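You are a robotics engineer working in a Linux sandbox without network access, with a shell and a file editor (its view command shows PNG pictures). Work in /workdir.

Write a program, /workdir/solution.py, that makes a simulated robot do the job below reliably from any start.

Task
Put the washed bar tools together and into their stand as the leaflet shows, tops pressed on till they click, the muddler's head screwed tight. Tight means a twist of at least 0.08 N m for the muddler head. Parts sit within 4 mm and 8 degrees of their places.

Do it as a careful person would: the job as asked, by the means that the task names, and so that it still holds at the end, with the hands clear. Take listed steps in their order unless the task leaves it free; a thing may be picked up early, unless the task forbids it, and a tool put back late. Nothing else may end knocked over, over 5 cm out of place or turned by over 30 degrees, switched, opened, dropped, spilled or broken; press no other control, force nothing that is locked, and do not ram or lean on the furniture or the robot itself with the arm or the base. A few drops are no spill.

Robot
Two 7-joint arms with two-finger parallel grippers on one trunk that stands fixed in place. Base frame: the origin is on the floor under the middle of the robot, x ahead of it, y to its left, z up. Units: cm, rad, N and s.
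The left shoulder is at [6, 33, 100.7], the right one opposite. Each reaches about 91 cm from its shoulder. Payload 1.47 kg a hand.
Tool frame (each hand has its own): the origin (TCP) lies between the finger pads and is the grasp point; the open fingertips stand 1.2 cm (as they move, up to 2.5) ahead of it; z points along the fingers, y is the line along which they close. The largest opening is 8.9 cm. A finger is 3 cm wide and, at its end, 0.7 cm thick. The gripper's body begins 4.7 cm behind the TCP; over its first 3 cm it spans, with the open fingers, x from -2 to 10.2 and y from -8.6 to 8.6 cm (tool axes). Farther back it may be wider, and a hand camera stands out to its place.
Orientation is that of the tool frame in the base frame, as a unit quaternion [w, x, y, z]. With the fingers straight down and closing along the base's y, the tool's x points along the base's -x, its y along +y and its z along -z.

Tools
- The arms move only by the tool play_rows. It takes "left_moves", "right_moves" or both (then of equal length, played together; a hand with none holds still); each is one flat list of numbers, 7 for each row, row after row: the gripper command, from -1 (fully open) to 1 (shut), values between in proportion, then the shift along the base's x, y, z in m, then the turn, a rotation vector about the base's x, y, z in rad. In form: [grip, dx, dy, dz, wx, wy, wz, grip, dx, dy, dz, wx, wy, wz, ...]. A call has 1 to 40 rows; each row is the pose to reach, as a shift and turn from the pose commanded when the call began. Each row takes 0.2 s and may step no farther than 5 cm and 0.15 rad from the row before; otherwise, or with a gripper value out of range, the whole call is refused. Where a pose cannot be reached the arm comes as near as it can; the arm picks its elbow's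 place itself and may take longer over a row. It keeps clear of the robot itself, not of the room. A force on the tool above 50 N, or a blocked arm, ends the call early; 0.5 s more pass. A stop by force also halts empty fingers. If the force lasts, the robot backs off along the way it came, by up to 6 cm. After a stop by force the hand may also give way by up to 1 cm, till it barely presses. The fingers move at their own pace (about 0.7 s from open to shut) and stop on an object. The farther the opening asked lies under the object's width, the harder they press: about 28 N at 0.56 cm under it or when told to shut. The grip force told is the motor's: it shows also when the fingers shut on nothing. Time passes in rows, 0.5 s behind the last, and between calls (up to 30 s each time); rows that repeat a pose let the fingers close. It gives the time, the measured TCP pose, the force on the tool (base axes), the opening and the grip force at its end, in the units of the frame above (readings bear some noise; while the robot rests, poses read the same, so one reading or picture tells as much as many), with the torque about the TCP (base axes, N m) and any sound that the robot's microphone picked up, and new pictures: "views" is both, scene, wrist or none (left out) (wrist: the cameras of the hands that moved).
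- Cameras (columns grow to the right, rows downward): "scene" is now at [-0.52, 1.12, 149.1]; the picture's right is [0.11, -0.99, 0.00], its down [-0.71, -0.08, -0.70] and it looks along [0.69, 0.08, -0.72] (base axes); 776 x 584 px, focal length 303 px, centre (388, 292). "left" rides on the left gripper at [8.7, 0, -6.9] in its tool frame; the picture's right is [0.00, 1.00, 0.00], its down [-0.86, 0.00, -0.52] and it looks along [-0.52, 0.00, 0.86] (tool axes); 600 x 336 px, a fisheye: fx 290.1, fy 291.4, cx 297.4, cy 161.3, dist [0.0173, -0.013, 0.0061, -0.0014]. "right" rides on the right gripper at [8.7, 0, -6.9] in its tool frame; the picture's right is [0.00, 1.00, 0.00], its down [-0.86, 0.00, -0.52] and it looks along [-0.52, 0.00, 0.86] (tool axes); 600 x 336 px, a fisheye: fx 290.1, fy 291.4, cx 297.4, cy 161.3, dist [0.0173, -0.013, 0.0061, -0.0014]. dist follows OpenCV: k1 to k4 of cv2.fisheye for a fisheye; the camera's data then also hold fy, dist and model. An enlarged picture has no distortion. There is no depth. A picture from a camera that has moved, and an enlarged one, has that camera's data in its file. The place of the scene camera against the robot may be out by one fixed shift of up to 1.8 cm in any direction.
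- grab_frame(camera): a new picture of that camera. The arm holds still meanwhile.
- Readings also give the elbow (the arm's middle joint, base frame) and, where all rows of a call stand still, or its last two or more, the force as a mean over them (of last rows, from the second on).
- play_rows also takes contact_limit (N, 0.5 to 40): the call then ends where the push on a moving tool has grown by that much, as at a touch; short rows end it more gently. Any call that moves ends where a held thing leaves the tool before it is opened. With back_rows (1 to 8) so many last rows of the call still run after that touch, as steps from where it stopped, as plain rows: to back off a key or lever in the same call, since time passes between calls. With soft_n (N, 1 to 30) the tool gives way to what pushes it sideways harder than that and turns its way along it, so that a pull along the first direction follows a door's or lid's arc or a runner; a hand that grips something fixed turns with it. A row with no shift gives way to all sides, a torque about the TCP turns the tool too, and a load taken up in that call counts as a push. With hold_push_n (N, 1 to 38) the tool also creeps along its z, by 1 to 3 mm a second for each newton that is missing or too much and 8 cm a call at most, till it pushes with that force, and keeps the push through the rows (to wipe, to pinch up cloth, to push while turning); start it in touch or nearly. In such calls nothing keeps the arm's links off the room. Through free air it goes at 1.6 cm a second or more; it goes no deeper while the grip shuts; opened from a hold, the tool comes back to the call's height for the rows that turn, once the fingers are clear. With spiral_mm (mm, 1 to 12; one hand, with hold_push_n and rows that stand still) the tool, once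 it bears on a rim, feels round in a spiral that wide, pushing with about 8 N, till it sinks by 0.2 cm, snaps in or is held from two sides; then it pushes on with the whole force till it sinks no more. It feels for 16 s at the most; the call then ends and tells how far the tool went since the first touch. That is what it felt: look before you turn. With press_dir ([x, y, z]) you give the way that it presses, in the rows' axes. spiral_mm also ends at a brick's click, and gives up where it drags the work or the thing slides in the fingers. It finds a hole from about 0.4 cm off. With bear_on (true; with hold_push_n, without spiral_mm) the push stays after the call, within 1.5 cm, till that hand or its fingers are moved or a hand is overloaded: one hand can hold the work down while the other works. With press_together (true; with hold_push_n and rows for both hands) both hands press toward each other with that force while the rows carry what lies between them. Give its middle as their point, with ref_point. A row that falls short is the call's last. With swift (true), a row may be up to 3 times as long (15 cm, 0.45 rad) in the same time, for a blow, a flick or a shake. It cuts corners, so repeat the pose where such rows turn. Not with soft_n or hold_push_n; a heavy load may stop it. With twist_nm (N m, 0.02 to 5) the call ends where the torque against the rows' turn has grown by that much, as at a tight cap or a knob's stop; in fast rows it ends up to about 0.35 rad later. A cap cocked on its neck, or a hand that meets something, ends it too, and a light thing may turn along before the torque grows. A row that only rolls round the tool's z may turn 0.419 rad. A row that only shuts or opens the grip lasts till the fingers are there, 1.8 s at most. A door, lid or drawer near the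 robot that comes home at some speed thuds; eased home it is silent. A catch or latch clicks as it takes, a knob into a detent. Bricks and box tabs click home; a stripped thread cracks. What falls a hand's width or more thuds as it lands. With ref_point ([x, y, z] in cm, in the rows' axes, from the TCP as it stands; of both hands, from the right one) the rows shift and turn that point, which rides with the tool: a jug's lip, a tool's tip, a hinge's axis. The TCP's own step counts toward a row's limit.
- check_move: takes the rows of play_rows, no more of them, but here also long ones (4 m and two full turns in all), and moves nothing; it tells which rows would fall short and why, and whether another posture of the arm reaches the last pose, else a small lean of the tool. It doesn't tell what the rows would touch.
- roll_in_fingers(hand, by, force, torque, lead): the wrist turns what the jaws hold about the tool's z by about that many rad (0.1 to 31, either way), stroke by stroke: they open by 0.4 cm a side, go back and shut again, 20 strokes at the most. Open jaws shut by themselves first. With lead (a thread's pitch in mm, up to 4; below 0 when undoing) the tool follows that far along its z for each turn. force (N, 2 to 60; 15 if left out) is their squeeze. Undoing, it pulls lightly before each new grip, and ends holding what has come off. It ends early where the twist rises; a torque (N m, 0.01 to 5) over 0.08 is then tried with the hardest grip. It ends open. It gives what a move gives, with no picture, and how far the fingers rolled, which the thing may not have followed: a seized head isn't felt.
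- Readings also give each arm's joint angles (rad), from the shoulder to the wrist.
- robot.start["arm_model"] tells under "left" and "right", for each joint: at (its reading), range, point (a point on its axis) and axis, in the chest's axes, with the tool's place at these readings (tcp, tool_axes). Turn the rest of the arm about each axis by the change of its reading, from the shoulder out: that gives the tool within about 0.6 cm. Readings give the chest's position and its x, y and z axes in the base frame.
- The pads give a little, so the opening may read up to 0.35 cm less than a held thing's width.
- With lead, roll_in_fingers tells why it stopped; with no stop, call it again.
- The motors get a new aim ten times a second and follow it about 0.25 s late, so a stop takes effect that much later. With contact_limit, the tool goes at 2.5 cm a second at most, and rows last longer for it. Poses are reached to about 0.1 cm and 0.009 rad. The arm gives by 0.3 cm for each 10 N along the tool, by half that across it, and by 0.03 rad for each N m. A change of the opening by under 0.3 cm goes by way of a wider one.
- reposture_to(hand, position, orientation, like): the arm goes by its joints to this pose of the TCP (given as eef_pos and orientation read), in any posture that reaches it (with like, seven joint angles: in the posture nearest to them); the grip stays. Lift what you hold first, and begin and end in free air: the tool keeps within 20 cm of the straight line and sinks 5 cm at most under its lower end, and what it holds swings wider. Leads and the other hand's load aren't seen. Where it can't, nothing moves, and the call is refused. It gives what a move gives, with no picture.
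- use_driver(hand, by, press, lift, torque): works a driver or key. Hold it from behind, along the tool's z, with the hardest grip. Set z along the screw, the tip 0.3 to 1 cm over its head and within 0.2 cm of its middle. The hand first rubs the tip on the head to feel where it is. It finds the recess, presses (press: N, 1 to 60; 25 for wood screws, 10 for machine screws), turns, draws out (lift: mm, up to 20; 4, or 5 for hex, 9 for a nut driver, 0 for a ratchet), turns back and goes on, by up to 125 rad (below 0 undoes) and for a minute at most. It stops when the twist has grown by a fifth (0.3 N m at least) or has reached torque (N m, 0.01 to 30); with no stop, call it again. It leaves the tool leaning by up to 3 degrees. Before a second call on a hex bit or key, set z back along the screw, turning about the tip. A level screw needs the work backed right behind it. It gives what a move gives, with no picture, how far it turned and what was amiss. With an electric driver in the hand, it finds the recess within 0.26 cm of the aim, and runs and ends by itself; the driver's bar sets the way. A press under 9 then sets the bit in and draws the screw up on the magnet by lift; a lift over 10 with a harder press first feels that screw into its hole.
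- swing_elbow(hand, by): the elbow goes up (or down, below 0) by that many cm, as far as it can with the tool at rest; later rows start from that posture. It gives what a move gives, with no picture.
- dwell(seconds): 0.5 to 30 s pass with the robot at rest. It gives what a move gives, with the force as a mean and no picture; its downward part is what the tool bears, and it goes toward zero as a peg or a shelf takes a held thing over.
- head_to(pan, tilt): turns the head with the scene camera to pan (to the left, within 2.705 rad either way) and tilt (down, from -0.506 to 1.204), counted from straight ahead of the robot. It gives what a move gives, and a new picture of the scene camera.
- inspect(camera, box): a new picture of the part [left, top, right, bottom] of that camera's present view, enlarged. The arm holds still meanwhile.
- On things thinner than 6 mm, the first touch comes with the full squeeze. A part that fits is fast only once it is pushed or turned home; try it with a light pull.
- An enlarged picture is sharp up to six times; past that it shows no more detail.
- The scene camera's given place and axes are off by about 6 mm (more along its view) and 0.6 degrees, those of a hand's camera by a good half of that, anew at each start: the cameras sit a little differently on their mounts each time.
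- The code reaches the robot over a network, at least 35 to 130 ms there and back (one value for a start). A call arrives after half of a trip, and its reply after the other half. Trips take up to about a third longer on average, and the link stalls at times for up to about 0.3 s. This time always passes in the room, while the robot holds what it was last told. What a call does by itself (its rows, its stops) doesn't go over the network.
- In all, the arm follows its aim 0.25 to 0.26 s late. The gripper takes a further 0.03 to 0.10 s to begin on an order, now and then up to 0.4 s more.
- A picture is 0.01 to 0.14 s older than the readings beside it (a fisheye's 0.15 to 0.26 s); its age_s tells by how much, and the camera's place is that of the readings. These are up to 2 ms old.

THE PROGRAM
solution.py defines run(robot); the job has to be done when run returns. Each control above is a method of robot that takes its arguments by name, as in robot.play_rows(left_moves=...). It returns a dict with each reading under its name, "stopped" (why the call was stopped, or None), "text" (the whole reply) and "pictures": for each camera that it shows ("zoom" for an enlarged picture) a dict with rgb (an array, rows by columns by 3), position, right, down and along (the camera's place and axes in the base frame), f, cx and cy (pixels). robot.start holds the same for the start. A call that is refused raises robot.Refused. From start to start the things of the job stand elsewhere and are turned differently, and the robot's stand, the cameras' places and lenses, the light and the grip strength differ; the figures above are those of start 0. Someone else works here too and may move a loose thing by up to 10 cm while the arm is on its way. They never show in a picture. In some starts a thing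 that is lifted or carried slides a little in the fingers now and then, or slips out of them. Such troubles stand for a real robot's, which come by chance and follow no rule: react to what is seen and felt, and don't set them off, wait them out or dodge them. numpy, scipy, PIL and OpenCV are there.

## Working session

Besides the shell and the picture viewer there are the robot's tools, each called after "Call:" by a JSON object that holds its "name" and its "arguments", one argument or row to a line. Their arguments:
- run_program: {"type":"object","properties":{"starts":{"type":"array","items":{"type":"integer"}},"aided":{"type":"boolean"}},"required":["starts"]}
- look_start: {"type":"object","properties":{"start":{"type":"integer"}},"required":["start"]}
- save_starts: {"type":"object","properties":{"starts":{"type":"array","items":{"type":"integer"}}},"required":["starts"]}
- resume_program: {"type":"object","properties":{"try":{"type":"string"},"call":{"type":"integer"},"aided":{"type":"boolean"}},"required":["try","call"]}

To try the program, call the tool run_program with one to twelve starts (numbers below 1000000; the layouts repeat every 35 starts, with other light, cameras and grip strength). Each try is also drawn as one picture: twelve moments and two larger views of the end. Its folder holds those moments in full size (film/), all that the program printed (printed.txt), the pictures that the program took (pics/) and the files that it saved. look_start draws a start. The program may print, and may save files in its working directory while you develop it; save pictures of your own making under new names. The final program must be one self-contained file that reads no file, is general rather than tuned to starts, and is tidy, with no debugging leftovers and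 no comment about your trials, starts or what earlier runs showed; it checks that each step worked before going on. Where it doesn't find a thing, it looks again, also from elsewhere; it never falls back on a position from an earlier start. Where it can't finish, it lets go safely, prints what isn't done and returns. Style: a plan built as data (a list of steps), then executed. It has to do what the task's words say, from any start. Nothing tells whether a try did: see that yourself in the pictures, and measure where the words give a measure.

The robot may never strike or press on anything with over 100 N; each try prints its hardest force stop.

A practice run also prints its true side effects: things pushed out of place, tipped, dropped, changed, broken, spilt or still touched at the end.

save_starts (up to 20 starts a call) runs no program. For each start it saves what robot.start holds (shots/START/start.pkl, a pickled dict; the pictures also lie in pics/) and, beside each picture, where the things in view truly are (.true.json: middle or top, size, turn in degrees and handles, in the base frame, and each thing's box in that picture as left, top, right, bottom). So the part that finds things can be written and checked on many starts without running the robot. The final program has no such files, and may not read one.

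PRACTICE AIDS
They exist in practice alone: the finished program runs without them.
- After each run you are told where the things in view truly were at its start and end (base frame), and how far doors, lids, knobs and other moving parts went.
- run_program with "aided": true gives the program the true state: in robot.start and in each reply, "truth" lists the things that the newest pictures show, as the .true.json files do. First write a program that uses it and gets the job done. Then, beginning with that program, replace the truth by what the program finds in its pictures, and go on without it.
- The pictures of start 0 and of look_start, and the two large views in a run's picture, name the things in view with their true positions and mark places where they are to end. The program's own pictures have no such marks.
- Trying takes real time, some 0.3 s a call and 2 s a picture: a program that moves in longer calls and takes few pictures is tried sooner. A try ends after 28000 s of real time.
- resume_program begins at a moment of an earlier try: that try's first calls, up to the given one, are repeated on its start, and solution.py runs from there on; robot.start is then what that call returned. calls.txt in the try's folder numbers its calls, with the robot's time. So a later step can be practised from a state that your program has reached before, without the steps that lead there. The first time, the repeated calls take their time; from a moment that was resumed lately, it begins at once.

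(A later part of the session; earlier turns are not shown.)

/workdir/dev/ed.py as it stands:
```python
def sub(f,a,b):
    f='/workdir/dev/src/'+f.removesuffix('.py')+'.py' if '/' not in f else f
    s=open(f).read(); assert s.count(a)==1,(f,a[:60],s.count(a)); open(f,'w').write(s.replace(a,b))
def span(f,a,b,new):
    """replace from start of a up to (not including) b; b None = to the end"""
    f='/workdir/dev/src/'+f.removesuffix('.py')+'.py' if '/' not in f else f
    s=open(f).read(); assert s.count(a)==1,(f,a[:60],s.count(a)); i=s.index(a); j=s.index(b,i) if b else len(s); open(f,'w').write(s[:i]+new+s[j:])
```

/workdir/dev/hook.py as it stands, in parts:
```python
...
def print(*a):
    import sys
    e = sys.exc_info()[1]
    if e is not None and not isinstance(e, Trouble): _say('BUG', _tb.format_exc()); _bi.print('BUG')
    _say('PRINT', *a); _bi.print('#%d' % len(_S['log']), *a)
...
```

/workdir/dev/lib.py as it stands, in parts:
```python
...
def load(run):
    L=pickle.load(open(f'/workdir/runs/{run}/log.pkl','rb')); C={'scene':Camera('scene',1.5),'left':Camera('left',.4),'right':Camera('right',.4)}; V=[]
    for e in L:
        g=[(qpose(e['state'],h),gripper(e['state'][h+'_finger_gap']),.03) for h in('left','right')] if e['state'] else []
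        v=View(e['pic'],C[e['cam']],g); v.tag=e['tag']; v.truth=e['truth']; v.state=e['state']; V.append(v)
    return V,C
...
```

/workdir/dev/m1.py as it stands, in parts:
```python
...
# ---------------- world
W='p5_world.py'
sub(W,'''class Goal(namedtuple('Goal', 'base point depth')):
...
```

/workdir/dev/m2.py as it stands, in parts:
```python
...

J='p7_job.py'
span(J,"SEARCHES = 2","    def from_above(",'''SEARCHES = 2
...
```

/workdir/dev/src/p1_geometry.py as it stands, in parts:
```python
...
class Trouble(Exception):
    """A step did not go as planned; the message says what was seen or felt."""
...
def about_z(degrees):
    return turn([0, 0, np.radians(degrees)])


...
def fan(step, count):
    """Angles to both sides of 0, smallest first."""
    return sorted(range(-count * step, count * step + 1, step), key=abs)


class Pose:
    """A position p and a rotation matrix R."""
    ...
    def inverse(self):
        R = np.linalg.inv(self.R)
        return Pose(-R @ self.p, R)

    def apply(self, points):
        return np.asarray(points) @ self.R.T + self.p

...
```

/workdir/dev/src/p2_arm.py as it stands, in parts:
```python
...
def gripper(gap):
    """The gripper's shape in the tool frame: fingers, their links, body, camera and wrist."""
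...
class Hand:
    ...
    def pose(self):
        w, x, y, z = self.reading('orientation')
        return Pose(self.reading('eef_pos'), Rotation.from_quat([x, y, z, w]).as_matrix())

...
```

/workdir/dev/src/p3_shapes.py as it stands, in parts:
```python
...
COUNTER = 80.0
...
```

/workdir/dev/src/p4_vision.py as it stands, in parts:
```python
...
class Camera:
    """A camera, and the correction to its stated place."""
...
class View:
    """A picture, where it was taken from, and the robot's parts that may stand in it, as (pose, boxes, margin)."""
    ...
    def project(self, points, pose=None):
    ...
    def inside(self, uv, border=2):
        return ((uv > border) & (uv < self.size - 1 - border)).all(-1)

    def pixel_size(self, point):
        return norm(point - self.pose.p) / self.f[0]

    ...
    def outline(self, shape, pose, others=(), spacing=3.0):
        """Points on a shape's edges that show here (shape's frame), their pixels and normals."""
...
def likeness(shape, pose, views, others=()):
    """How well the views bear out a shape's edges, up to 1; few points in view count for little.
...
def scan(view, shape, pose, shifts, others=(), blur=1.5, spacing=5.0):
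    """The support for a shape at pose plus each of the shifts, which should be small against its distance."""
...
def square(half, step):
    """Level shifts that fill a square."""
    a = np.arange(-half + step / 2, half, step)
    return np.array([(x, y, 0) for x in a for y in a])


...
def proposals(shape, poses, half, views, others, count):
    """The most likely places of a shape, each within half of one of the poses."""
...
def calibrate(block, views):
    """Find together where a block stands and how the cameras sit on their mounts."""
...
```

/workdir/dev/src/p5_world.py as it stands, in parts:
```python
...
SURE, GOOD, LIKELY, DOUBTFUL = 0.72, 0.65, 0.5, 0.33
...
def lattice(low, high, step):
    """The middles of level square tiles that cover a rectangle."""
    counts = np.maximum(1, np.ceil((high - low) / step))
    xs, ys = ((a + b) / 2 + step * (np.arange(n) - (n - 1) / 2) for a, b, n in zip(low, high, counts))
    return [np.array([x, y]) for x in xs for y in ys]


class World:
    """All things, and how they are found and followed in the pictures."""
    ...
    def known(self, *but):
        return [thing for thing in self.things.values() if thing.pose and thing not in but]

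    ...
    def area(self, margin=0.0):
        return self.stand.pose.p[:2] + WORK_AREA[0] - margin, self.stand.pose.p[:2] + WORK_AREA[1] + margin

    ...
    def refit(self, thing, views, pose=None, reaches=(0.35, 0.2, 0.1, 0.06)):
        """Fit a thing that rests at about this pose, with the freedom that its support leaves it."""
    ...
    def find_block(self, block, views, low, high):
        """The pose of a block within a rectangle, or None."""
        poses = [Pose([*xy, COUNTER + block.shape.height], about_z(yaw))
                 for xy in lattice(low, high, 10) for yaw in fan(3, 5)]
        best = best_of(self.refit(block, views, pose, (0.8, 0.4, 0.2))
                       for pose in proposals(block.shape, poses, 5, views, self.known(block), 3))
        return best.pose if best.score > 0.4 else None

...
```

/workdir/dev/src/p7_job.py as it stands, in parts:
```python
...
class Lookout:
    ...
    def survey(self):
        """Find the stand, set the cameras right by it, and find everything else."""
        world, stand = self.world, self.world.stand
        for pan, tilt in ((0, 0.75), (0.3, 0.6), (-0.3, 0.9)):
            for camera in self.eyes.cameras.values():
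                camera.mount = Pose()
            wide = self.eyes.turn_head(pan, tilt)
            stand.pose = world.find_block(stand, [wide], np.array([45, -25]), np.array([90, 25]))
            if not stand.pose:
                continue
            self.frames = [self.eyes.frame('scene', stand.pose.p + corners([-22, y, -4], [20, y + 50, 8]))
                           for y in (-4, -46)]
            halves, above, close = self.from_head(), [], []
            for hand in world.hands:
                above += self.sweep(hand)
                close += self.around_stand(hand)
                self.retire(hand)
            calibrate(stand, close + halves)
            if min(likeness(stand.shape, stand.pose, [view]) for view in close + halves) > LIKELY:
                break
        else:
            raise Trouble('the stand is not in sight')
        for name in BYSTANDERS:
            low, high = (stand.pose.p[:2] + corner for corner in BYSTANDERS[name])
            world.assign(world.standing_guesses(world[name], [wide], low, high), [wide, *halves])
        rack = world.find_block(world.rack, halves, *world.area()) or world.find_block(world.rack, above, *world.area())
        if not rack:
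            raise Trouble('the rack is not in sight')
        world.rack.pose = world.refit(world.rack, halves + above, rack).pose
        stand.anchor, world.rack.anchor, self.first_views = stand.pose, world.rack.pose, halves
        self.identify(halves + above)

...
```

View /tmp/a.png

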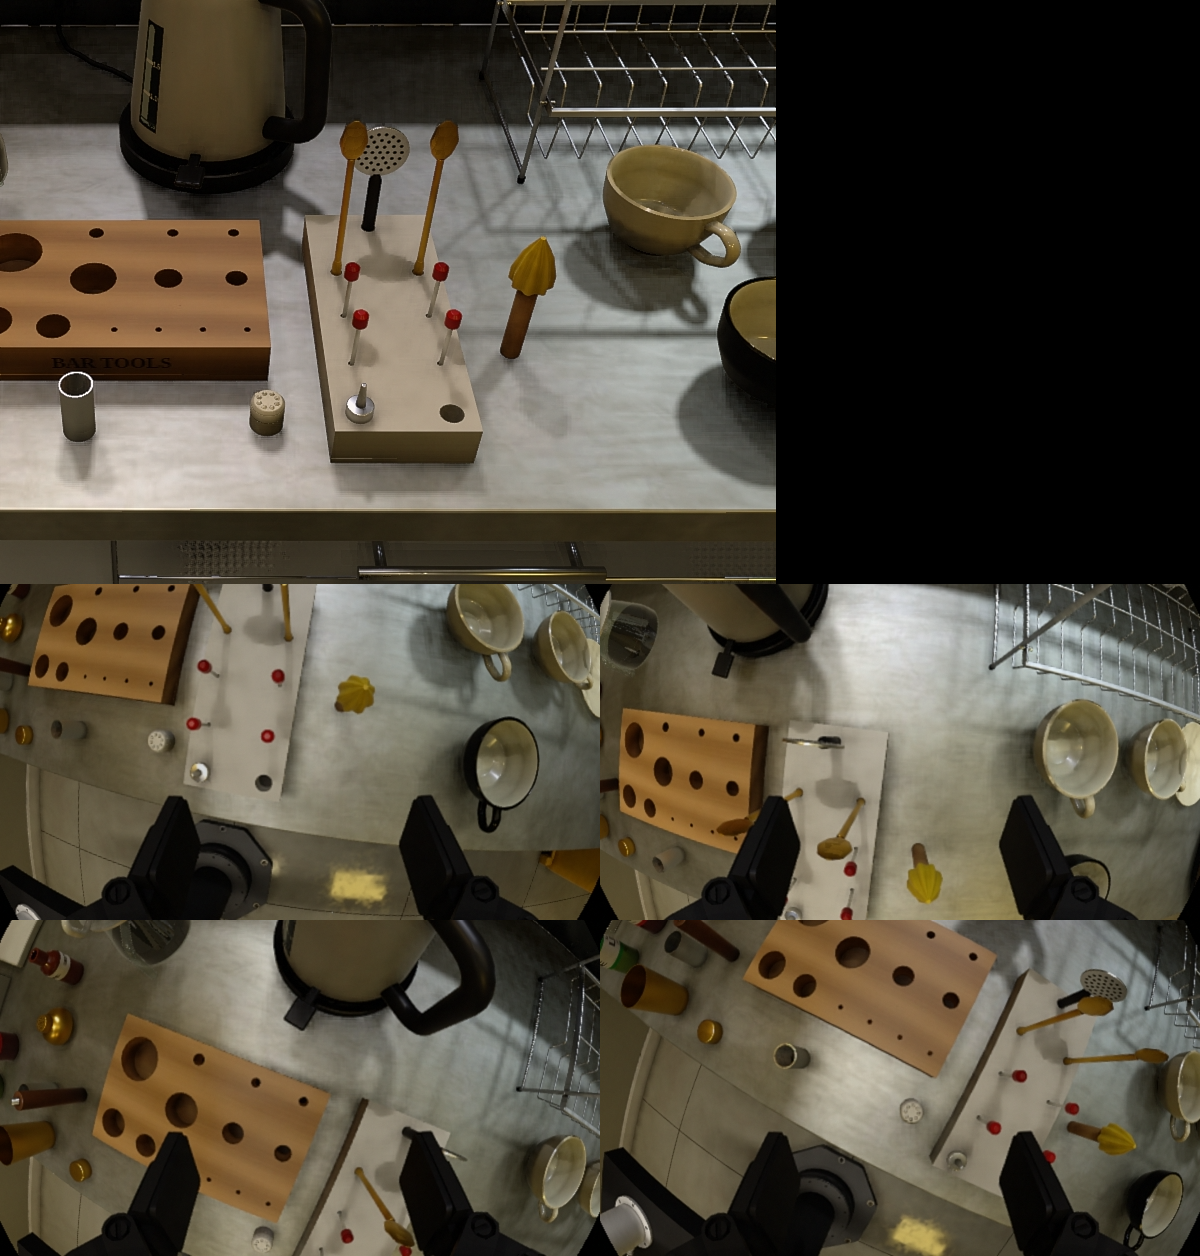

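```bash
cd /workdir/dev; cat ../runs/022_start25/pics/037_right.json; echo; cat > sv.py <<'EOF'
from lib import *
import json,os
ON=Pose([8.7,0,-6.9],np.column_stack([[0,1,0],[-.857,0,-.515],[-.515,0,.857]]))
def pic(d,f):
    p=json.load(open(f'{d}/pics/{f}.json')); p['rgb']=cv2.imread(f'{d}/pics/{f}.png')[...,::-1].copy(); return p
def mkview(d,f,C,hand=None,gap=8.9):
    p=pic(d,f); cam='scene' if p['position'][2]>140 and p['position'][0]<10 else hand or f.split('_')[1]
    v=View(p,C[cam],[]); v.n=f
    if cam!='scene': v.limbs=[(v.stated@ON.inverse(),gripper(gap),.03)]
    return v
def survey_views(run):
    d='/workdir/runs/'+run; F=sorted({f[:-4] for f in os.listdir(d+'/pics') if f.endswith('png')},key=lambda f:int(f.split('_')[0]))[3:20]
    C={'scene':Camera('scene',1.5),'left':Camera('left',.4),'right':Camera('right',.4)}
    V=[mkview(d,f,C,'left' if i<10 else 'right') for i,f in enumerate(F)]
    wide,halves,above,close=V[0],V[1:3],V[3:7]+V[10:14],V[7:10]+V[14:17]
    w=World([]); w.stand.pose=w.find_block(w.stand,[wide],np.array([45,-25]),np.array([90,25]))
    w.first=likeness(w.stand.shape,w.stand.pose,[wide])
    calibrate(w.stand,close+halves); w.stand.anchor=w.stand.pose
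    return w,wide,halves,above,close,C
if __name__=='__main__':
  for d in sorted(glob.glob('/workdir/runs/%s'%sys.argv[1])):
    run=d.split('/')[-1]; w,wide,halves,above,close,C=survey_views(run)
    out=[]
    for views in (halves,above):
        b=w.rack; t=time.time()
        poses=[Pose([*xy,COUNTER+b.shape.height],about_z(yaw)) for xy in lattice(*w.area(),10) for yaw in fan(3,5)]
        fs=[w.refit(b,views,p,(.8,.4,.2)) for p in proposals(b.shape,poses,5,views,w.known(b),3)]
        out.append(' '.join('(%.1f %.1f %.0f) %.2f'%(*f.pose.p[:2],f.pose.yaw,f.score) for f in fs)+' %.0fs'%(time.time()-t))
    print(run,'stand %.2f %.2f'%(w.first,min(likeness(w.stand.shape,w.stand.pose,[v]) for v in close+halves)),' | '.join(out))
EOF
(OMP_NUM_THREADS=1 python3 sv.py '021*' > /tmp/s1.txt &  OMP_NUM_THREADS=1 python3 sv.py '022*' > /tmp/s2.txt; wait); cat /tmp/s1.txt /tmp/s2.txt
```

```text
{"position": [61.46, -23.9, 114.34], "right": [0.1644, -0.9864, -0.0013], "down": [-0.9862, -0.1643, 0.0215], "along": [-0.0214, -0.0022, -0.9998], "f": 290.1, "cx": 297.4, "cy": 161.3, "fy": 291.4, "dist": [0.0173, -0.013, 0.0061, -0.0014], "model": "fisheye", "age_s": 0.159}
021_start50 stand 0.77 0.94 (61.4 -17.3 -6) 0.70 (71.1 0.4 -15) 0.05 (62.2 -6.0 -5) 0.23 5s | (62.3 -6.2 -6) 0.26 (61.4 -17.2 -6) 0.61 (59.3 -5.0 -7) 0.15 21s
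021_start71 stand 0.75 0.90 (66.2 -17.8 -2) 0.68 (76.3 18.7 16) 0.06 (67.4 -2.4 -0) 0.17 5s | (66.3 -17.7 -2) 0.56 (67.3 -5.5 5) 0.18 (67.3 7.3 -2) 0.08 21s
021_start72 stand 0.74 0.93 (72.4 -18.9 -3) 0.67 (72.6 6.5 9) 0.09 (76.1 -2.7 -2) 0.25 5s | (72.2 -4.8 4) 0.17 (72.5 -18.9 -3) 0.60 (72.2 -0.3 -16) -0.01 22s
021_start73 stand 0.74 0.91 (68.2 -27.5 -0) 0.68 (76.1 9.1 17) 0.04 (72.6 -12.1 -9) 0.15 6s | (68.2 -26.4 3) 0.30 (67.2 -15.1 4) 0.19 (68.3 -27.5 0) 0.59 24s
021_start74 stand 0.77 0.94 (75.8 -30.1 -1) 0.67 (86.0 9.0 16) 0.01 (86.0 -9.9 -15) 0.08 5s | (77.2 -14.8 -1) 0.12 (75.8 -30.0 -1) 0.59 (77.0 -3.1 7) 0.06 24s
021_start75 stand 0.76 0.95 (86.1 0.2 -16) 0.07 (78.2 -17.5 -0) 0.61 (79.1 -6.6 -3) 0.22 6s | (78.2 -17.5 -0) 0.57 (62.4 4.1 -11) -0.01 (77.4 -5.3 0) 0.21 23s
021_start76 stand 0.73 0.93 (70.9 -22.4 2) 0.68 (81.2 13.9 16) -0.00 (70.9 -22.4 2) 0.68 6s | (70.9 -22.3 2) 0.55 (72.3 -11.2 2) 0.19 (72.3 1.8 0) 0.11 23s
021_start78 stand 0.73 0.93 (76.0 14.1 17) 0.01 (66.3 -25.0 -5) 0.64 (66.3 -25.0 -5) 0.64 5s | (66.3 -24.9 -5) 0.57 (67.2 -10.0 3) 0.12 (67.2 1.6 2) 0.09 23s
021_start80 stand 0.74 0.93 (78.3 -17.5 0) 0.68 (85.8 18.9 14) 0.01 (78.3 -17.5 0) 0.68 6s | (78.3 -17.5 0) 0.58 (77.3 -5.8 2) 0.21 (75.1 -6.5 -0) 0.20 23s
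021_start86 stand 0.82 0.93 (75.9 14.2 17) 0.01 (66.2 -24.8 7) 0.63 (66.2 -24.8 7) 0.64 6s | (66.2 -24.9 6) 0.55 (51.6 -1.0 -7) 0.00 (67.2 1.2 -1) 0.08 24s
022_start20 stand 0.76 0.94 (61.2 -23.5 -3) 0.69 (61.4 11.2 5) 0.09 (71.1 14.1 17) -0.01 5s | (61.2 -23.5 -3) 0.59 (62.0 -9.7 1) 0.13 (62.0 1.8 3) 0.02 22s
022_start21 stand 0.73 0.91 (76.9 -36.0 -9) 0.66 (80.9 -2.6 15) 0.13 (83.1 -13.1 -12) 0.15 6s | (77.0 -36.0 -9) 0.54 (77.3 -19.8 -3) 0.13 (77.3 -8.1 0) 0.09 21s
022_start22 stand 0.69 0.95 (72.0 -26.2 -6) 0.67 (80.7 14.4 18) 0.03 (80.9 -4.7 -15) 0.13 5s | (72.2 1.5 -0) 0.12 (72.0 -26.1 -6) 0.57 (72.2 -9.9 3) 0.16 22s
022_start23 stand 0.77 0.89 (67.2 -10.5 -1) 0.66 (76.0 5.2 -15) 0.12 (67.6 12.2 11) 0.17 6s | (67.2 -10.5 -1) 0.57 (64.0 0.5 -1) 0.21 (65.0 1.0 -1) 0.27 23s
022_start24 stand 0.72 0.93 (86.2 3.9 16) -0.05 (78.2 -32.5 0) 0.63 (77.6 -20.1 -0) 0.17 6s | (78.3 -32.5 0) 0.61 (77.2 -20.4 -4) 0.15 (50.9 31.2 13) 0.11 23s
022_start25 stand 0.78 0.94 (79.8 16.5 15) 0.21 (80.1 15.5 11) 0.22 (77.5 6.2 9) 0.17 6s | (77.9 -18.0 -4) 0.25 (76.6 -17.7 -1) 0.24 (77.1 -5.1 -0) 0.15 23s
022_start26 stand 0.81 0.95 (66.1 -14.5 -3) 0.67 (76.1 5.4 -15) 0.08 (67.5 2.7 -0) 0.16 6s | (66.1 -14.5 -3) 0.60 (65.7 -15.1 -8) 0.26 (61.6 -14.6 -10) 0.15 22s
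022_start27 stand 0.68 0.89 (86.0 3.8 16) -0.05 (76.7 -31.3 -1) 0.66 (86.0 3.0 13) -0.03 6s | (62.1 -6.1 6) 0.03 (71.7 -5.7 3) 0.01 (77.2 -20.2 -9) 0.19 23s
022_start28 stand 0.71 0.92 (73.1 -27.6 -0) 0.68 (80.9 9.0 17) 0.01 (80.8 -9.8 -15) 0.14 6s | (73.2 -27.5 0) 0.56 (65.2 -0.7 2) 0.04 (73.2 -28.2 -2) 0.36 22s
022_start29 stand 0.72 0.94 (77.8 -14.2 -0) 0.65 (86.1 5.3 -16) 0.06 (77.2 13.0 9) 0.12 6s | (77.8 -14.2 -0) 0.57 (77.2 -0.1 -2) 0.15 (70.1 -3.2 -3) 0.08 23s
```

```bash
cd /workdir/dev; cat > b4.py <<'EOF'
from sv import *
for run,true in (('022_start25',(78.2,-17.5,0)),('022_start27',(76.7,-31.3,-1.5)),('021_start75',(78.2,-17.5,0))):
    w,wide,halves,above,close,C=survey_views(run); b=w.rack
    T=Pose([*true[:2],83.8],about_z(true[2]))
    print(run,[round(likeness(b.shape,T,[v],w.known()),2) for v in halves+above], w.refit(b,halves,T,(.8,.4,.2)).score)
    poses=[Pose([*xy,COUNTER+b.shape.height],about_z(yaw)) for xy in lattice(*w.area(),10) for yaw in fan(3,5)]
    found=[]
    for view in halves:
        for pose in poses:
            middle=pose.apply(b.shape.centre)
            if view.inside(view.project(middle),-20):
                size=view.pixel_size(middle); step=max(.3,2*size); shifts=square(5,step)
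                s=scan(view,b.shape,pose,shifts,w.known(),blur=round(min(step/size/2,3)),spacing=6)
                found.append((s.max(),pose+shifts[s.argmax()],len(view.outline(b.shape,pose,w.known(),6)[0]),view.n))
    for s,p,n,v in sorted(found,key=lambda f:-f[0])[:14]: print('   %.2f'%s,p.p.round(1),round(p.yaw),n,v)
EOF
OMP_NUM_THREADS=1 python3 b4.py
```

```text
022_start25 [np.float64(0.0), np.float64(0.63), np.float64(0.49), np.float64(0.51), np.float64(0.52), np.float64(0.59), np.float64(0.56), np.float64(0.6), np.float64(0.6), np.float64(0.6)] 0.6302241963416946
   0.38 [79.6 16.7 83.8] 15 33 006_zoom
   0.37 [79.9 15.5 83.8] 12 32 006_zoom
   0.36 [77.5  6.7 83.8] 9 48 005_zoom
   0.34 [ 78.1 -17.5  83.8] 0 144 006_zoom
   0.32 [80.8 13.4 83.8] 6 32 006_zoom
   0.32 [80.5 14.6 83.8] 9 33 006_zoom
   0.31 [82.9 -2.4 83.8] 0 91 006_zoom
   0.30 [80.8 11.5 83.8] 0 66 005_zoom
   0.29 [82.9 -3.  83.8] -3 91 006_zoom
   0.28 [80.8 12.2 83.8] 3 32 006_zoom
   0.27 [77.5 -5.4 83.8] 3 93 006_zoom
   0.27 [ 77.8 -16.6  83.8] 3 158 006_zoom
   0.26 [77.2  6.7 83.8] 3 60 005_zoom
   0.26 [92.6 10.9 83.8] 12 79 006_zoom
022_start27 [np.float64(0.0), np.float64(0.66), np.float64(0.39), np.float64(0.48), np.float64(0.53), np.float64(0.59), np.float64(0.6), np.float64(0.69), np.float64(0.73), np.float64(0.58)] 0.6599649752199908
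   0.40 [85.9  3.9 83.8] 15 31 006_zoom
   0.36 [ 76.6 -30.9  83.8] 0 141 006_zoom
   0.32 [85.9  3.  83.8] 12 29 006_zoom
   0.32 [ 76.6 -31.5  83.8] -3 140 006_zoom
   0.31 [ 77.5 -20.3  83.8] -3 86 006_zoom
   0.29 [ 83.2 -17.3  83.8] 0 88 006_zoom
   0.28 [ 85.9 -13.4  83.8] -12 36 005_zoom
   0.28 [ 83.8 -16.7  83.8] 3 89 006_zoom
   0.27 [92.6 -3.7 83.8] 9 79 005_zoom
   0.27 [ 85.9 -14.6  83.8] -15 42 005_zoom
   0.27 [92.6 -3.4 83.8] 12 79 005_zoom
   0.26 [ 82.9 -16.4  83.8] -6 35 005_zoom
   0.26 [ 76.3 -29.7  83.8] 3 154 006_zoom
   0.25 [92.6 -4.  83.8] 6 81 005_zoom
021_start75 [np.float64(0.0), np.float64(0.61), np.float64(0.69), np.float64(0.53), np.float64(0.49), np.float64(0.54), np.float64(0.59), np.float64(0.55), np.float64(0.66), np.float64(0.56)] 0.6107385236296786
   0.33 [86.   0.3 83.8] -15 27 005_zoom
   0.32 [ 78.2 -17.5  83.8] 0 143 006_zoom
   0.30 [79.1 -6.6 83.8] -3 91 006_zoom
   0.29 [82.7 -2.4 83.8] 0 90 006_zoom
   0.27 [83.6 -1.8 83.8] 3 92 006_zoom
   0.27 [86.  19.1 83.8] 15 44 006_zoom
   0.27 [70.6 -6.  83.8] 0 116 006_zoom
   0.27 [77.3  6.7 83.8] 6 56 005_zoom
   0.26 [77.3  6.7 83.8] -12 57 006_zoom
   0.26 [92.4 10.9 83.8] 12 77 006_zoom
   0.26 [70.9 -6.9 83.8] -3 115 006_zoom
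   0.26 [77.6  6.7 83.8] 9 50 005_zoom
   0.25 [77.3  6.7 83.8] -12 70 005_zoom
   0.25 [ 77.9 -16.6  83.8] 3 157 006_zoom
```

```bash
cd /workdir/dev; cat > _e.py <<'EOF'
from ed import *
sub('p5_world.py',"self.known(block), 3))","self.known(block), 20))")
sub('p5_world.py',"return best.pose if best.score > 0.4 else None","return best.pose if best.score > 0.45 else None")
sub('p7_job.py','''        """Find the stand, set the cameras right by it, and find everything else."""
        world, stand = self.world, self.world.stand
''','''        """Find the stand, set the cameras right by it, and find everything else."""
        world, stand, rack = self.world, self.world.stand, self.world.rack
''')
sub('p7_job.py','''for view in close + halves) > LIKELY:
                break
        else:
            raise Trouble('the stand is not in sight')
''','''for view in close + halves) > LIKELY:
                found = world.find_block(rack, halves, *world.area()) or world.find_block(rack, above, *world.area())
                if found:
                    break
        else:
            raise Trouble('the stand and the rack are not both in sight')
''')
sub('p7_job.py','''        rack = world.find_block(world.rack, halves, *world.area()) or world.find_block(world.rack, above, *world.area())
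        if not rack:
            raise Trouble('the rack is not in sight')
        world.rack.pose = world.refit(world.rack, halves + above, rack).pose
        stand.anchor, world.rack.anchor, self.first_views = stand.pose, world.rack.pose, halves
''','''        rack.pose = world.refit(rack, halves + above, found).pose
        stand.anchor, rack.anchor, self.first_views = stand.pose, rack.pose, halves
''')
EOF
python3 _e.py; awk '$2>1130' ../runs/022_start26/calls.txt | awk '{printf "%s:%d:%s ",$1,$2,substr($4,1,4)}' | fold -w 220; echo; ls ../runs/022_start26/pics/*.png | xargs -n1 basename | sort -n | tail -150 | tr '\n' ' '
```

```text
663:1130:play 664:1131:repo 665:1131:insp 666:1131:insp 667:1132:repo 668:1136:play 669:1137:dwel 670:1137:grab 671:1141:play 672:1142:dwel 673:1142:insp 674:1144:dwel 675:1144:grab 676:1145:play 677:1148:play 678:1149:p
lay 679:1152:play 680:1153:play 681:1154:play 682:1158:play 683:1162:repo 684:1162:insp 685:1162:insp 686:1163:repo 687:1167:play 688:1168:dwel 689:1168:grab 690:1170:play 691:1171:dwel 692:1171:insp 693:1172:insp 694:11
76:play 695:1176:repo 696:1176:insp 697:1177:insp 698:1182:play 699:1183:dwel 700:1183:insp 701:1186:play 702:1187:dwel 703:1187:insp 704:1192:play 705:1193:dwel 706:1193:insp 707:1194:play 708:1196:repo 709:1203:play 71
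0:1204:dwel 711:1204:insp 712:1207:play 713:1208:dwel 714:1208:insp 715:1210:play 716:1212:repo 717:1218:play 718:1219:dwel 719:1219:insp 720:1220:play 721:1223:repo 722:1231:play 723:1232:dwel 724:1232:insp 725:1235:pla
y 726:1236:dwel 727:1236:insp 728:1241:play 729:1242:dwel 730:1242:insp 731:1243:play 732:1245:repo 733:1251:play 734:1252:dwel 735:1252:grab 736:1254:play 737:1255:dwel 738:1255:grab 739:1256:play 740:1258:dwel 741:1258
:grab 742:1259:play 743:1260:dwel 744:1261:grab 745:1262:play 746:1263:repo 747:1266:play 748:1268:dwel 749:1268:grab 750:1270:play 751:1271:dwel 752:1271:grab 753:1273:play 754:1274:dwel 755:1274:grab 756:1277:play 757:
1278:dwel 758:1278:grab 759:1279:play 760:1281:repo 761:1283:repo 762:1287:play 763:1288:dwel 764:1288:grab 765:1292:play 766:1294:dwel 767:1294:insp 768:1295:dwel 769:1295:grab 770:1296:play 771:1298:play 772:1299:play 
773:1303:play 774:1311:play 775:1312:play 776:1313:dwel 777:1313:insp 778:1313:insp 779:1314:play 780:1315:play 781:1316:play 782:1322:play 783:1323:play 784:1324:play 785:1325:dwel 786:1325:insp 787:1329:play 788:1330:r
epo 789:1330:insp 790:1330:insp 791:1336:play 792:1337:dwel 793:1337:insp 794:1340:play 795:1341:dwel 796:1341:insp 797:1346:play 798:1348:dwel 799:1348:insp 800:1349:play 801:1351:repo 802:1359:play 803:1360:dwel 804:13
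60:insp 805:1363:play 806:1364:dwel 807:1365:insp 808:1369:play 809:1370:dwel 810:1370:insp 811:1371:play 812:1374:repo 813:1382:play 814:1383:dwel 815:1383:insp 816:1386:play 817:1387:dwel 818:1387:insp 819:1391:play 82
0:1392:dwel 821:1392:insp 822:1393:play 823:1396:repo 824:1400:insp 825:1400:insp 826:1402:play 827:1403:dwel 828:1403:insp 829:1406:repo 830:1409:play 831:1410:dwel 832:1410:insp 833:1413:repo 834:1426:repo 835:1430:pla
y 836:1431:dwel 837:1431:grab 838:1436:play 839:1437:dwel 840:1437:insp 841:1437:insp 842:1443:play 843:1447:repo 844:1448:insp 845:1448:insp 846:1454:play 847:1455:dwel 848:1455:insp 849:1458:play 850:1459:dwel 851:1459
:insp 852:1464:play 853:1466:dwel 854:1466:insp 855:1467:play 856:1469:repo 857:1477:play 858:1478:dwel 859:1478:insp 860:1481:play 861:1482:dwel 862:1482:insp 863:1487:play 864:1488:dwel 865:1488:insp 866:1489:play 867:
1491:repo 868:1499:play 869:1500:dwel 870:1500:insp 871:1503:play 872:1504:dwel 873:1504:insp 874:1508:play 875:1510:dwel 876:1510:insp 877:1511:play 878:1515:repo 879:1523:play 880:1524:dwel 881:1524:insp 882:1527:play 
883:1528:dwel 884:1528:insp 885:1533:play 886:1534:dwel 887:1535:insp 888:1536:play 889:1539:repo 890:1545:play 891:1547:dwel 892:1547:grab 893:1548:play 894:1549:dwel 895:1549:grab 896:1551:play 897:1552:dwel 898:1552:g
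rab 899:1555:play 900:1556:dwel 901:1556:grab 902:1557:play 903:1559:repo 904:1563:play 905:1565:dwel 906:1565:grab 907:1567:play 908:1568:dwel 909:1568:grab 910:1571:play 911:1572:dwel 912:1572:grab 913:1574:play 914:15
75:dwel 915:1575:grab 916:1576:play 917:1578:repo 918:1580:insp 919:1580:insp 920:1583:play 921:1584:dwel 922:1584:insp 923:1586:repo 924:1590:play 925:1591:dwel 926:1591:insp 927:1594:repo 928:1594:insp 929:1594:insp 93
0:1600:play 931:1601:dwel 932:1601:insp 933:1605:play 934:1606:dwel 935:1606:insp 936:1611:play 937:1612:dwel 938:1612:insp 939:1613:play 940:1616:repo 941:1624:play 942:1625:dwel 943:1625:insp 944:1628:play 945:1629:dwe
l 946:1629:insp 947:1634:play 948:1635:dwel 949:1635:insp 950:1636:play 951:1638:repo 952:1645:play 953:1647:dwel 954:1647:insp 955:1650:play 956:1651:dwel 957:1651:insp 958:1656:play 959:1657:dwel 960:1657:insp 961:1658
:play 962:1661:repo 963:1667:play 964:1668:dwel 965:1668:grab 966:1669:play 967:1671:dwel 968:1671:grab 969:1672:play 970:1673:dwel 971:1673:grab 972:1675:play 973:1676:dwel 974:1676:grab 975:1677:play 976:1679:repo 977:
1683:play 978:1684:dwel 979:1684:grab 980:1687:play 981:1688:dwel 982:1688:grab 983:1690:play 984:1691:dwel 985:1691:grab 986:1694:play 987:1695:dwel 988:1695:grab 989:1696:play 990:1698:repo 991:1700:insp 992:1700:insp 
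993:1703:play 994:1704:dwel 995:1704:insp 996:1706:repo 997:1710:play 998:1711:dwel 999:1711:insp 1000:1714:repo 1001:1714:insp 1002:1714:insp 1003:1721:play 1004:1722:dwel 1005:1722:insp 1006:1725:play 1007:1726:dwel 10
08:1726:insp 1009:1731:play 1010:1732:dwel 1011:1732:insp 1012:1734:play 1013:1737:repo 1014:1745:play 1015:1746:dwel 1016:1746:insp 1017:1749:play 1018:1750:dwel 1019:1750:insp 1020:1755:play 1021:1756:dwel 1022:1756:in
sp 1023:1758:play 1024:1761:repo 1025:1769:play 1026:1771:dwel 1027:1771:insp 1028:1773:play 1029:1775:dwel 1030:1775:insp 1031:1780:play 1032:1781:dwel 1033:1781:insp 1034:1783:play 1035:1786:repo 1036:1792:play 1037:17
93:dwel 1038:1793:grab 1039:1795:play 1040:1796:dwel 1041:1797:grab 1042:1798:play 1043:1799:dwel 1044:1799:grab 1045:1802:play 1046:1803:dwel 1047:1803:grab 1048:1804:play 1049:1806:repo 1050:1810:play 1051:1812:dwel 10
52:1812:grab 1053:1814:play 1054:1815:dwel 1055:1815:grab 1056:1818:play 1057:1819:dwel 1058:1819:grab 1059:1821:play 1060:1822:dwel 1061:1822:grab 1062:1823:play 1063:1825:repo 
597_zoom.png 599_left.png 607_zoom.png 608_zoom.png 617_zoom.png 620_zoom.png 621_zoom.png 625_right.png 628_zoom.png 630_right.png 638_zoom.png 639_zoom.png 650_zoom.png 653_zoom.png 654_zoom.png 658_right.png 661_zoom.png 663_right.png 671_zoom.png 672_zoom.png 681_zoom.png 684_zoom.png 685_zoom.png 689_left.png 692_zoom.png 694_left.png 702_zoom.png 703_zoom.png 712_zoom.png 716_zoom.png 717_zoom.png 721_right.png 724_zoom.png 726_right.png 735_zoom.png 736_zoom.png 740_right.png 743_zoom.png 744_zoom.png 747_zoom.png 748_zoom.png 751_zoom.png 754_zoom.png 758_zoom.png 763_zoom.png 766_zoom.png 771_zoom.png 776_zoom.png 779_zoom.png 782_zoom.png 787_left.png 790_left.png 794_left.png 797_left.png 802_right.png 805_right.png 808_right.png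 811_right.png 817_right.png 820_zoom.png 822_right.png 830_zoom.png 831_zoom.png 840_zoom.png 843_zoom.png 844_zoom.png 847_zoom.png 850_zoom.png 853_zoom.png 858_zoom.png 861_zoom.png 864_zoom.png 869_zoom.png 872_zoom.png 875_zoom.png 879_zoom.png 880_zoom.png 883_zoom.png 887_zoom.png 892_right.png 895_zoom.png 896_zoom.png 899_zoom.png 900_zoom.png 903_zoom.png 906_zoom.png 909_zoom.png 915_zoom.png 918_zoom.png 921_zoom.png 926_zoom.png 929_zoom.png 932_zoom.png 937_zoom.png 940_zoom.png 943_zoom.png 949_left.png 952_left.png 955_left.png 958_left.png 963_right.png 966_right.png 969_right.png 972_right.png 975_zoom.png 976_zoom.png 979_zoom.png 983_zoom.png 985_zoom.png 986_zoom.png 989_zoom.png 992_zoom.png 995_zoom.png 1000_zoom.png 1004_zoom.png 1007_zoom.png 1012_zoom.png 1015_zoom.png 1018_zoom.png 1023_left.png 1026_left.png 1029_left.png 1032_left.png 1037_right.png 1040_right.png 1043_right.png 1046_right.png 1049_zoom.png 1050_zoom.png 1053_zoom.png 1057_zoom.png 1059_zoom.png 1060_zoom.png 1064_zoom.png 1067_zoom.png 1070_zoom.png 1075_zoom.png 1078_zoom.png 1081_zoom.png 1086_zoom.png 1089_zoom.png 1092_zoom.png 1097_left.png 1100_left.png 1103_left.png 1106_left.png 1112_right.png 1115_right.png 1118_right.png 1121_right.png 
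```

```bash
cd /workdir/dev; cat > sh.py <<'EOF'
import cv2,numpy as np,sys,glob
d='/workdir/runs/%s/pics/'%sys.argv[1]; ims=[]; W,H=420,316
for n in sys.argv[2:]:
    f=glob.glob(d+'%03d_*.png'%int(n))[0]; im=cv2.imread(f); s=min(W/im.shape[1],H/im.shape[0]); im=cv2.resize(im,None,fx=s,fy=s,interpolation=cv2.INTER_AREA)
    im=(255*(im/255)**.75).astype(np.uint8); im=np.pad(im,((0,H-im.shape[0]),(0,W-im.shape[1]),(0,0))); cv2.putText(im,n,(3,15),0,.5,(0,255,255)); ims.append(im)
while len(ims)%3: ims.append(0*ims[0])
cv2.imwrite('/tmp/a.png',np.vstack([np.hstack(ims[i:i+3]) for i in range(0,len(ims),3)]))
EOF
python3 sh.py 022_start26 717 724 736 743 744 751 754 758 895
```

```text
(no output)
```

View /tmp/a.png

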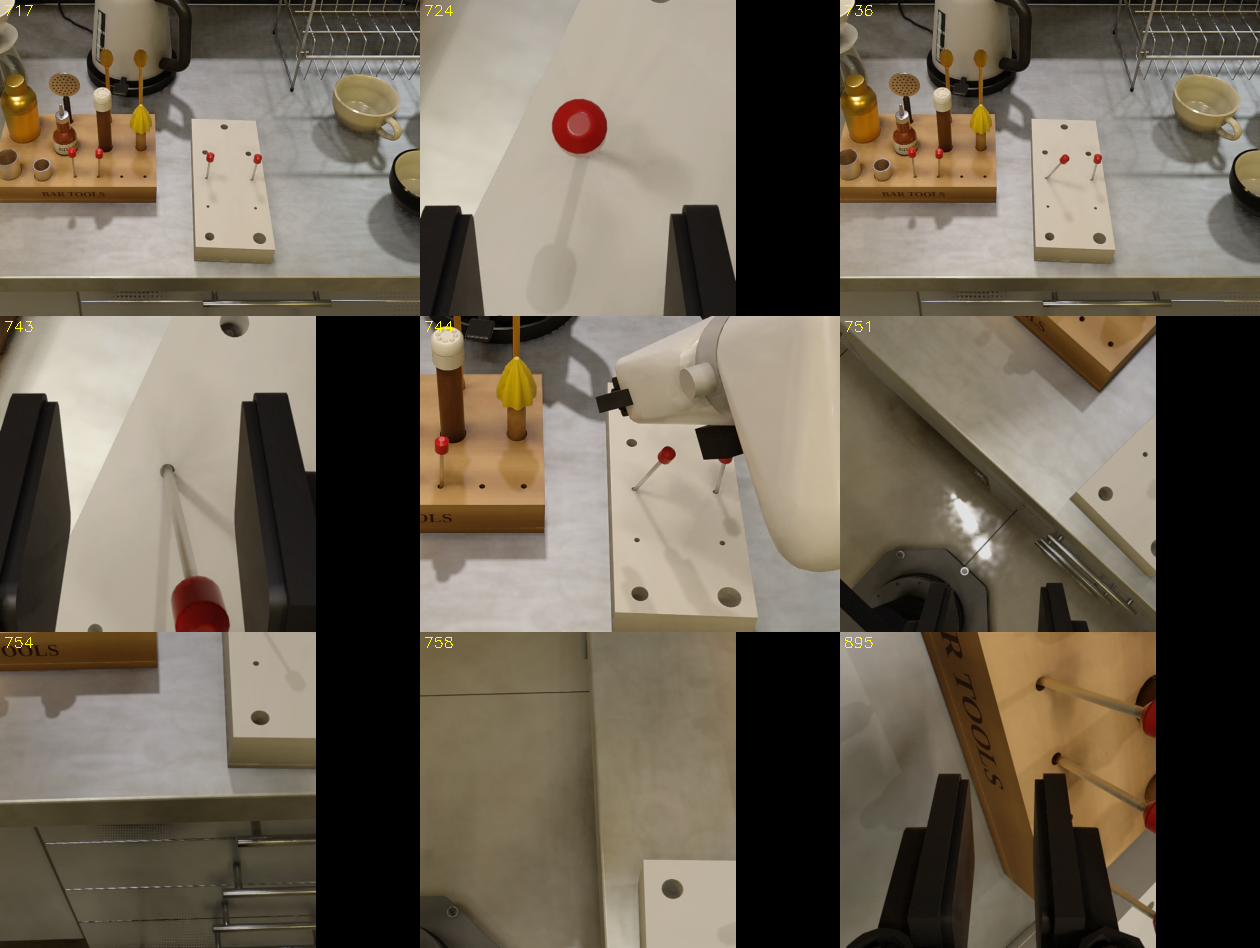

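```bash
cd /workdir/dev; ls ../runs/022_start29/pics/*.png | xargs -n1 basename | sort -n | tail -34 | tr '\n' ' '; python3 sh.py 022_start29 $(ls ../runs/022_start29/pics/*.png | xargs -n1 basename | sort -n | tail -23 | head -6 | cut -d_ -f1); cat drop.py; sed -n 1,200p dry.py | cut -c1-260
```

```text
737_right.png 740_zoom.png 742_right.png 751_zoom.png 752_zoom.png 762_zoom.png 765_zoom.png 766_zoom.png 770_left.png 773_zoom.png 775_left.png 783_zoom.png 784_zoom.png 787_zoom.png 790_zoom.png 793_zoom.png 796_zoom.png 798_zoom.png 799_zoom.png 800_zoom.png 803_zoom.png 807_zoom.png 809_zoom.png 810_zoom.png 811_zoom.png 812_zoom.png 815_zoom.png 819_zoom.png 821_zoom.png 822_zoom.png 823_zoom.png 824_zoom.png 827_zoom.png 831_zoom.png 

import os, random
def _variant():
    for i in range(999):
        try: os.makedirs(f'/tmp/var/{i}'); return i
        except FileExistsError: pass
_TN={'brass shaker body':'body','bitters bottle':'bottle','wooden muddler handle':'handle','large thimble measure':'large thimble','small thimble measure':'small thimble','brass stirrer':'stirrer','cocktail pick':'pick','julep strainer':'julep','lemon reamer':'reamer','brass strainer top':'top','brass shaker cap':'cap','muddler head':'head'}
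def _let_fall(hand, path, rnd):
    rows = []
    for a, b in zip([hand.aim, *path], path): rows += rows[-1:] + line(a, b, 2.5)
    rows = rows[:38]; k = rnd.randrange(len(rows)); rows = rows[:k + 4] + [rows[:k + 4][-1]]
    op = min(hand.gap + 1.5, FULL_GAP)
    flat = [np.r_[1 if i < k else 1 - 2 * op / FULL_GAP, (p.p - hand.aim.p) / 100, rotvec(p.R @ hand.aim.R.T)] for i, p in enumerate(rows)]
    hand.link.call('play_rows', **{f'{hand.name}_moves': np.ravel(flat).tolist()})
    thing = hand.load; hand.aim = hand.pose; hand.opening = op; thing.pose = hand.pose @ hand.hold; hand.load = None; thing.lose()
    _say('DROP', thing.name, k, 'at', _f(rows[k] @ hand.hold), 'last', _f(thing.last_pose))
def _from_truth(job, views, n0):
    T = {}
    for e in _S['log'][n0:]:
        for t in e['reply'].get('truth') or []: T[(t['name'], tuple(np.round(t['centre'])))] = t
    for thing in job.world.things.values():
        mine = [t for t in T.values() if _TN.get(t['name']) == thing.kind]
        if not mine or (thing.pose and any(norm(thing.middle - t['centre']) < 0.8 for t in mine)): continue
        mine = [t for t in mine if not any(o.kind == thing.kind and norm(o.middle - t['centre']) < 0.8 for o in job.world.known(thing))]
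        if not mine: continue
        t = mine[0]; c = thing.shape.centre
        poses = [Pose(t['centre'], about_z(h) @ about_y(t['tilt']) @ about_z(s)) @ Pose(-c) for h in range(0, 360, 5) for s in ((0, 45, 90, 135) if thing.shape.blade else (0,))]
        thing.pose = max(poses, key=lambda p: sum(v.support(thing.shape, p, (), 2).sum() for v in views))
        _say('TRUTH', thing.name, t['centre'], t['tilt'], 'heading %.0f' % bearing(thing.pose.axis)); _bi.print(thing.name, t['centre'][2], t['tilt'], end='; ')
def run(robot):
    v = _variant(); rnd = random.Random(v)
    kinds = ['body', 'top', 'cap', 'stirrer 2', 'julep', 'reamer', 'handle', 'bottle', 'pourer', 'head', 'large thimble', 'small thimble', 'pick 1', 'pick 4', 'stirrer 1', 'pick 2']
    names = [kinds[(v * 3 + i * 3 + v // 5) % 16] for i in range(6)]
    job = Job(robot); world = job.world
    try:
        job.begin()
        for name in names:
            thing = world[name]
            try:
                if not thing.pose or thing.pose.tilt > 10: continue
                base, z = name, 0
                while base in MOUNTS: base, z = MOUNTS[base][0], z + MOUNTS[base][1]
                goal = Goal(world.stand, world.stand.shape.seat(base, HOLE_DEPTH) + z * UP, MOUNTS[name][2] if z else HOLE_DEPTH)
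                tr = job.planner.transfer(thing, goal)
                if not tr: continue
                hand = tr.pick.hand; job.fetch(thing, tr)
                _let_fall(hand, job.planner.delivery(hand, goal, bearing(tr.place.tool.axis))[1], rnd)
                n0 = len(_S['log']); views = [job.eyes.whole(hand.name)]
                hand.move(hand.aim.at_height(max(110, hand.aim.p[2]))); hand.grip(FULL_GAP); job.tidy_up(); n0 = len(_S['log'])
                views = job.lookout.from_head()
                views += job.lookout.from_above(hand, [thing.last_pose.p + d for d in ([-3, 4, 0], [3, -4, 0])])
                job.lookout.retire(hand)
                _from_truth(job, views, n0); _dump(robot)
            except Trouble as e:
                print(name, e); job.tidy_up()
        _say('SWEEP')
        for hand in job.hands: job.lookout.sweep(hand); job.lookout.retire(hand)
    except Exception:
        _say(_tb.format_exc()); _bi.print(_tb.format_exc()[-400:])
    finally: _dump(robot)
# geometric dry runs of the whole plan on made-up layouts: dry.py FIRST LAST [v]
from rp import *
LAY=pickle.load(open('layouts.pkl','rb')); REC=Rec('020_start50'); V=len(sys.argv)>3
def W_(w): return '%s p%.0f h%.0f r%.1f' % (w.hand.name, 180 - w.tool.tilt, bearing(w.tool.axis), w.room)
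def layout(seed):
    rng=np.random.default_rng(seed); ds=list(LAY.values()); d=ds[rng.integers(len(ds))]
    rel=lambda d,n: np.array(d[n][:2])-d['stand'][:2]
    s=np.array([56.2+5*(seed%4),-8.2+5*(seed//4%5)])+rng.normal(0,.05,2)
    j=Job(REC); j.link.readings=dict(REC.at(445).link.readings); w=j.world
    for h in j.hands: h.aim=parked(h)
    w.stand.pose=Pose([*s,84]); w.rack.pose=Pose([*(s+rel(d,'rack')+rng.normal(0,.5,2)),83.8],about_z(d['rack'][3]+rng.normal(0,1)))
    for n in BYSTANDERS: w[n].pose=Pose([*(s+rel(d,n)),80])
    for n in RACKED: w[n].pose=w.rack_seat(w[n]).pose
    for n in LOOSE:
        for _ in range(999):
            m=n if rng.random()<.75 else LOOSE[rng.integers(9)]
            p=Pose([*(s+rel(ds[rng.integers(len(ds))],m)+rng.normal(0,1.2,2)),80]); sp=Space(w,w[n]); c=p.apply(w[n].shape.skin)
            if p.p[0]>s[0]-18.5 and min(norm(level(t.pose.p-p.p))-t.shape.radius-w[n].shape.radius for t in w.known(w.stand,w.rack))>2.5 and all(b.shape.solid.distance(b.pose.local(c*[1,1,0]+82*UP)).min()>2 for b in sp.blocks): break
        w[n].pose=p
    return j,rng
def sethand(j,h,pose,q,gap):
    x,y,z,w=Rotation.from_matrix(pose.R).as_quat(); h.aim=pose
    j.link.readings.update({h.name+'_eef_pos':pose.p,h.name+'_orientation':[w,x,y,z],h.name+'_joint angles':q,h.name+'_finger_gap':gap})
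notes=[]
def reach(j,way,thing):
    h=way.hand; path,_=j.planner.approach(way,j.other_arm(h))
    if not path: raise Blocked(f'there is no clear way to the {thing.name}')
    sethand(j,h,way.tool,way.posture,way.opening)
def convey(j,thing,tr,clicks=False):
    h=tr.pick.hand
    if min(tr.pick.room,tr.place.room)<.65: notes.append('tight %s %s %s'%(thing.name,W_(tr.pick),W_(tr.place)))
    if V: print('  ',thing.name,thing.pose.p.round(1),W_(tr.pick),W_(tr.place),tr.goal.pose.p.round(1))
    with j.trying(tr.pick): reach(j,tr.pick,thing)
    up=tr.pick.tool+(j.world.sunk(thing)+LIFT)*UP; sethand(j,h,up,h.arm.solve(up,tr.pick.posture),round(tr.grip.width+.05,2))
    h.load,h.hold=thing,tr.grip.tool.inverse()@nudge(j.rng.normal(0,1,6)*[.05,.05,.05,.01,.01,.01])
    with j.trying(tr.place): way,path=j.planner.delivery(h,tr.goal,bearing(tr.place.tool.axis))
    if not path: notes.append('swing '+thing.name)
    if not tr.goal.base: notes.append('aside %s %d,%d'%(thing.name,*(tr.goal.pose.p-j.world.stand.pose.p)[:2]))
    thing.pose=tr.goal.pose@nudge(j.rng.normal(0,1,6)*[.04,.04,0,*[.03 if thing.kind=='pick' else .008]*2,0])
    if clicks: j.fastened.add(thing)
def screw(j,head):
    if not j.world.in_place(head): return j.put(head)
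    handle=j.world['handle']; ways=j.make_room(functools.partial(j.planner.screwing,head,handle),head,handle)
    if not ways: raise Stuck('the two hands find no room at the muddler')
    if min(w.room for w in ways)<.7 or ways[1].arc<70: notes.append('tight screw %s %d'%([W_(w) for w in ways],ways[1].arc))
    if V: print('   screw',[W_(w) for w in ways],ways[1].arc)
    for w,t in zip(ways,(handle,head)):
        with j.trying(w): reach(j,w,t)
    j.fastened.add(head)
def home(j,*a):
    j.link.readings=dict(REC.at(445).link.readings)
    for h in j.hands: h.aim=parked(h); h.load=None
Job.convey=convey; Job.tidy_up=Job.park=home; Lookout.keep_track=Lookout.look_over=lambda s:None; Job.begin=lambda s:None
for L in (PLAN,BACK_ROWS): L[:]=[Step(screw,s.part) if s.action is Job.screw else s for s in L]
if __name__=='__main__':
    import lib,builtins
    for seed in range(int(sys.argv[1]),int(sys.argv[2])):
        t=time.time(); j,rng=layout(seed); j.rng=rng; notes.clear()
        lib.print=lambda *a: notes.append('!'+str(a[0])); J=lib.Job
        class Fake:
            put=J.put
            def __new__(c,r): return j
        lib.Job=Fake; run(None); lib.Job=J
        print(seed,j.world.stand.pose.p[:2].round(),'%.0fs'%(time.time()-t),'; '.join(notes),flush=True)
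```

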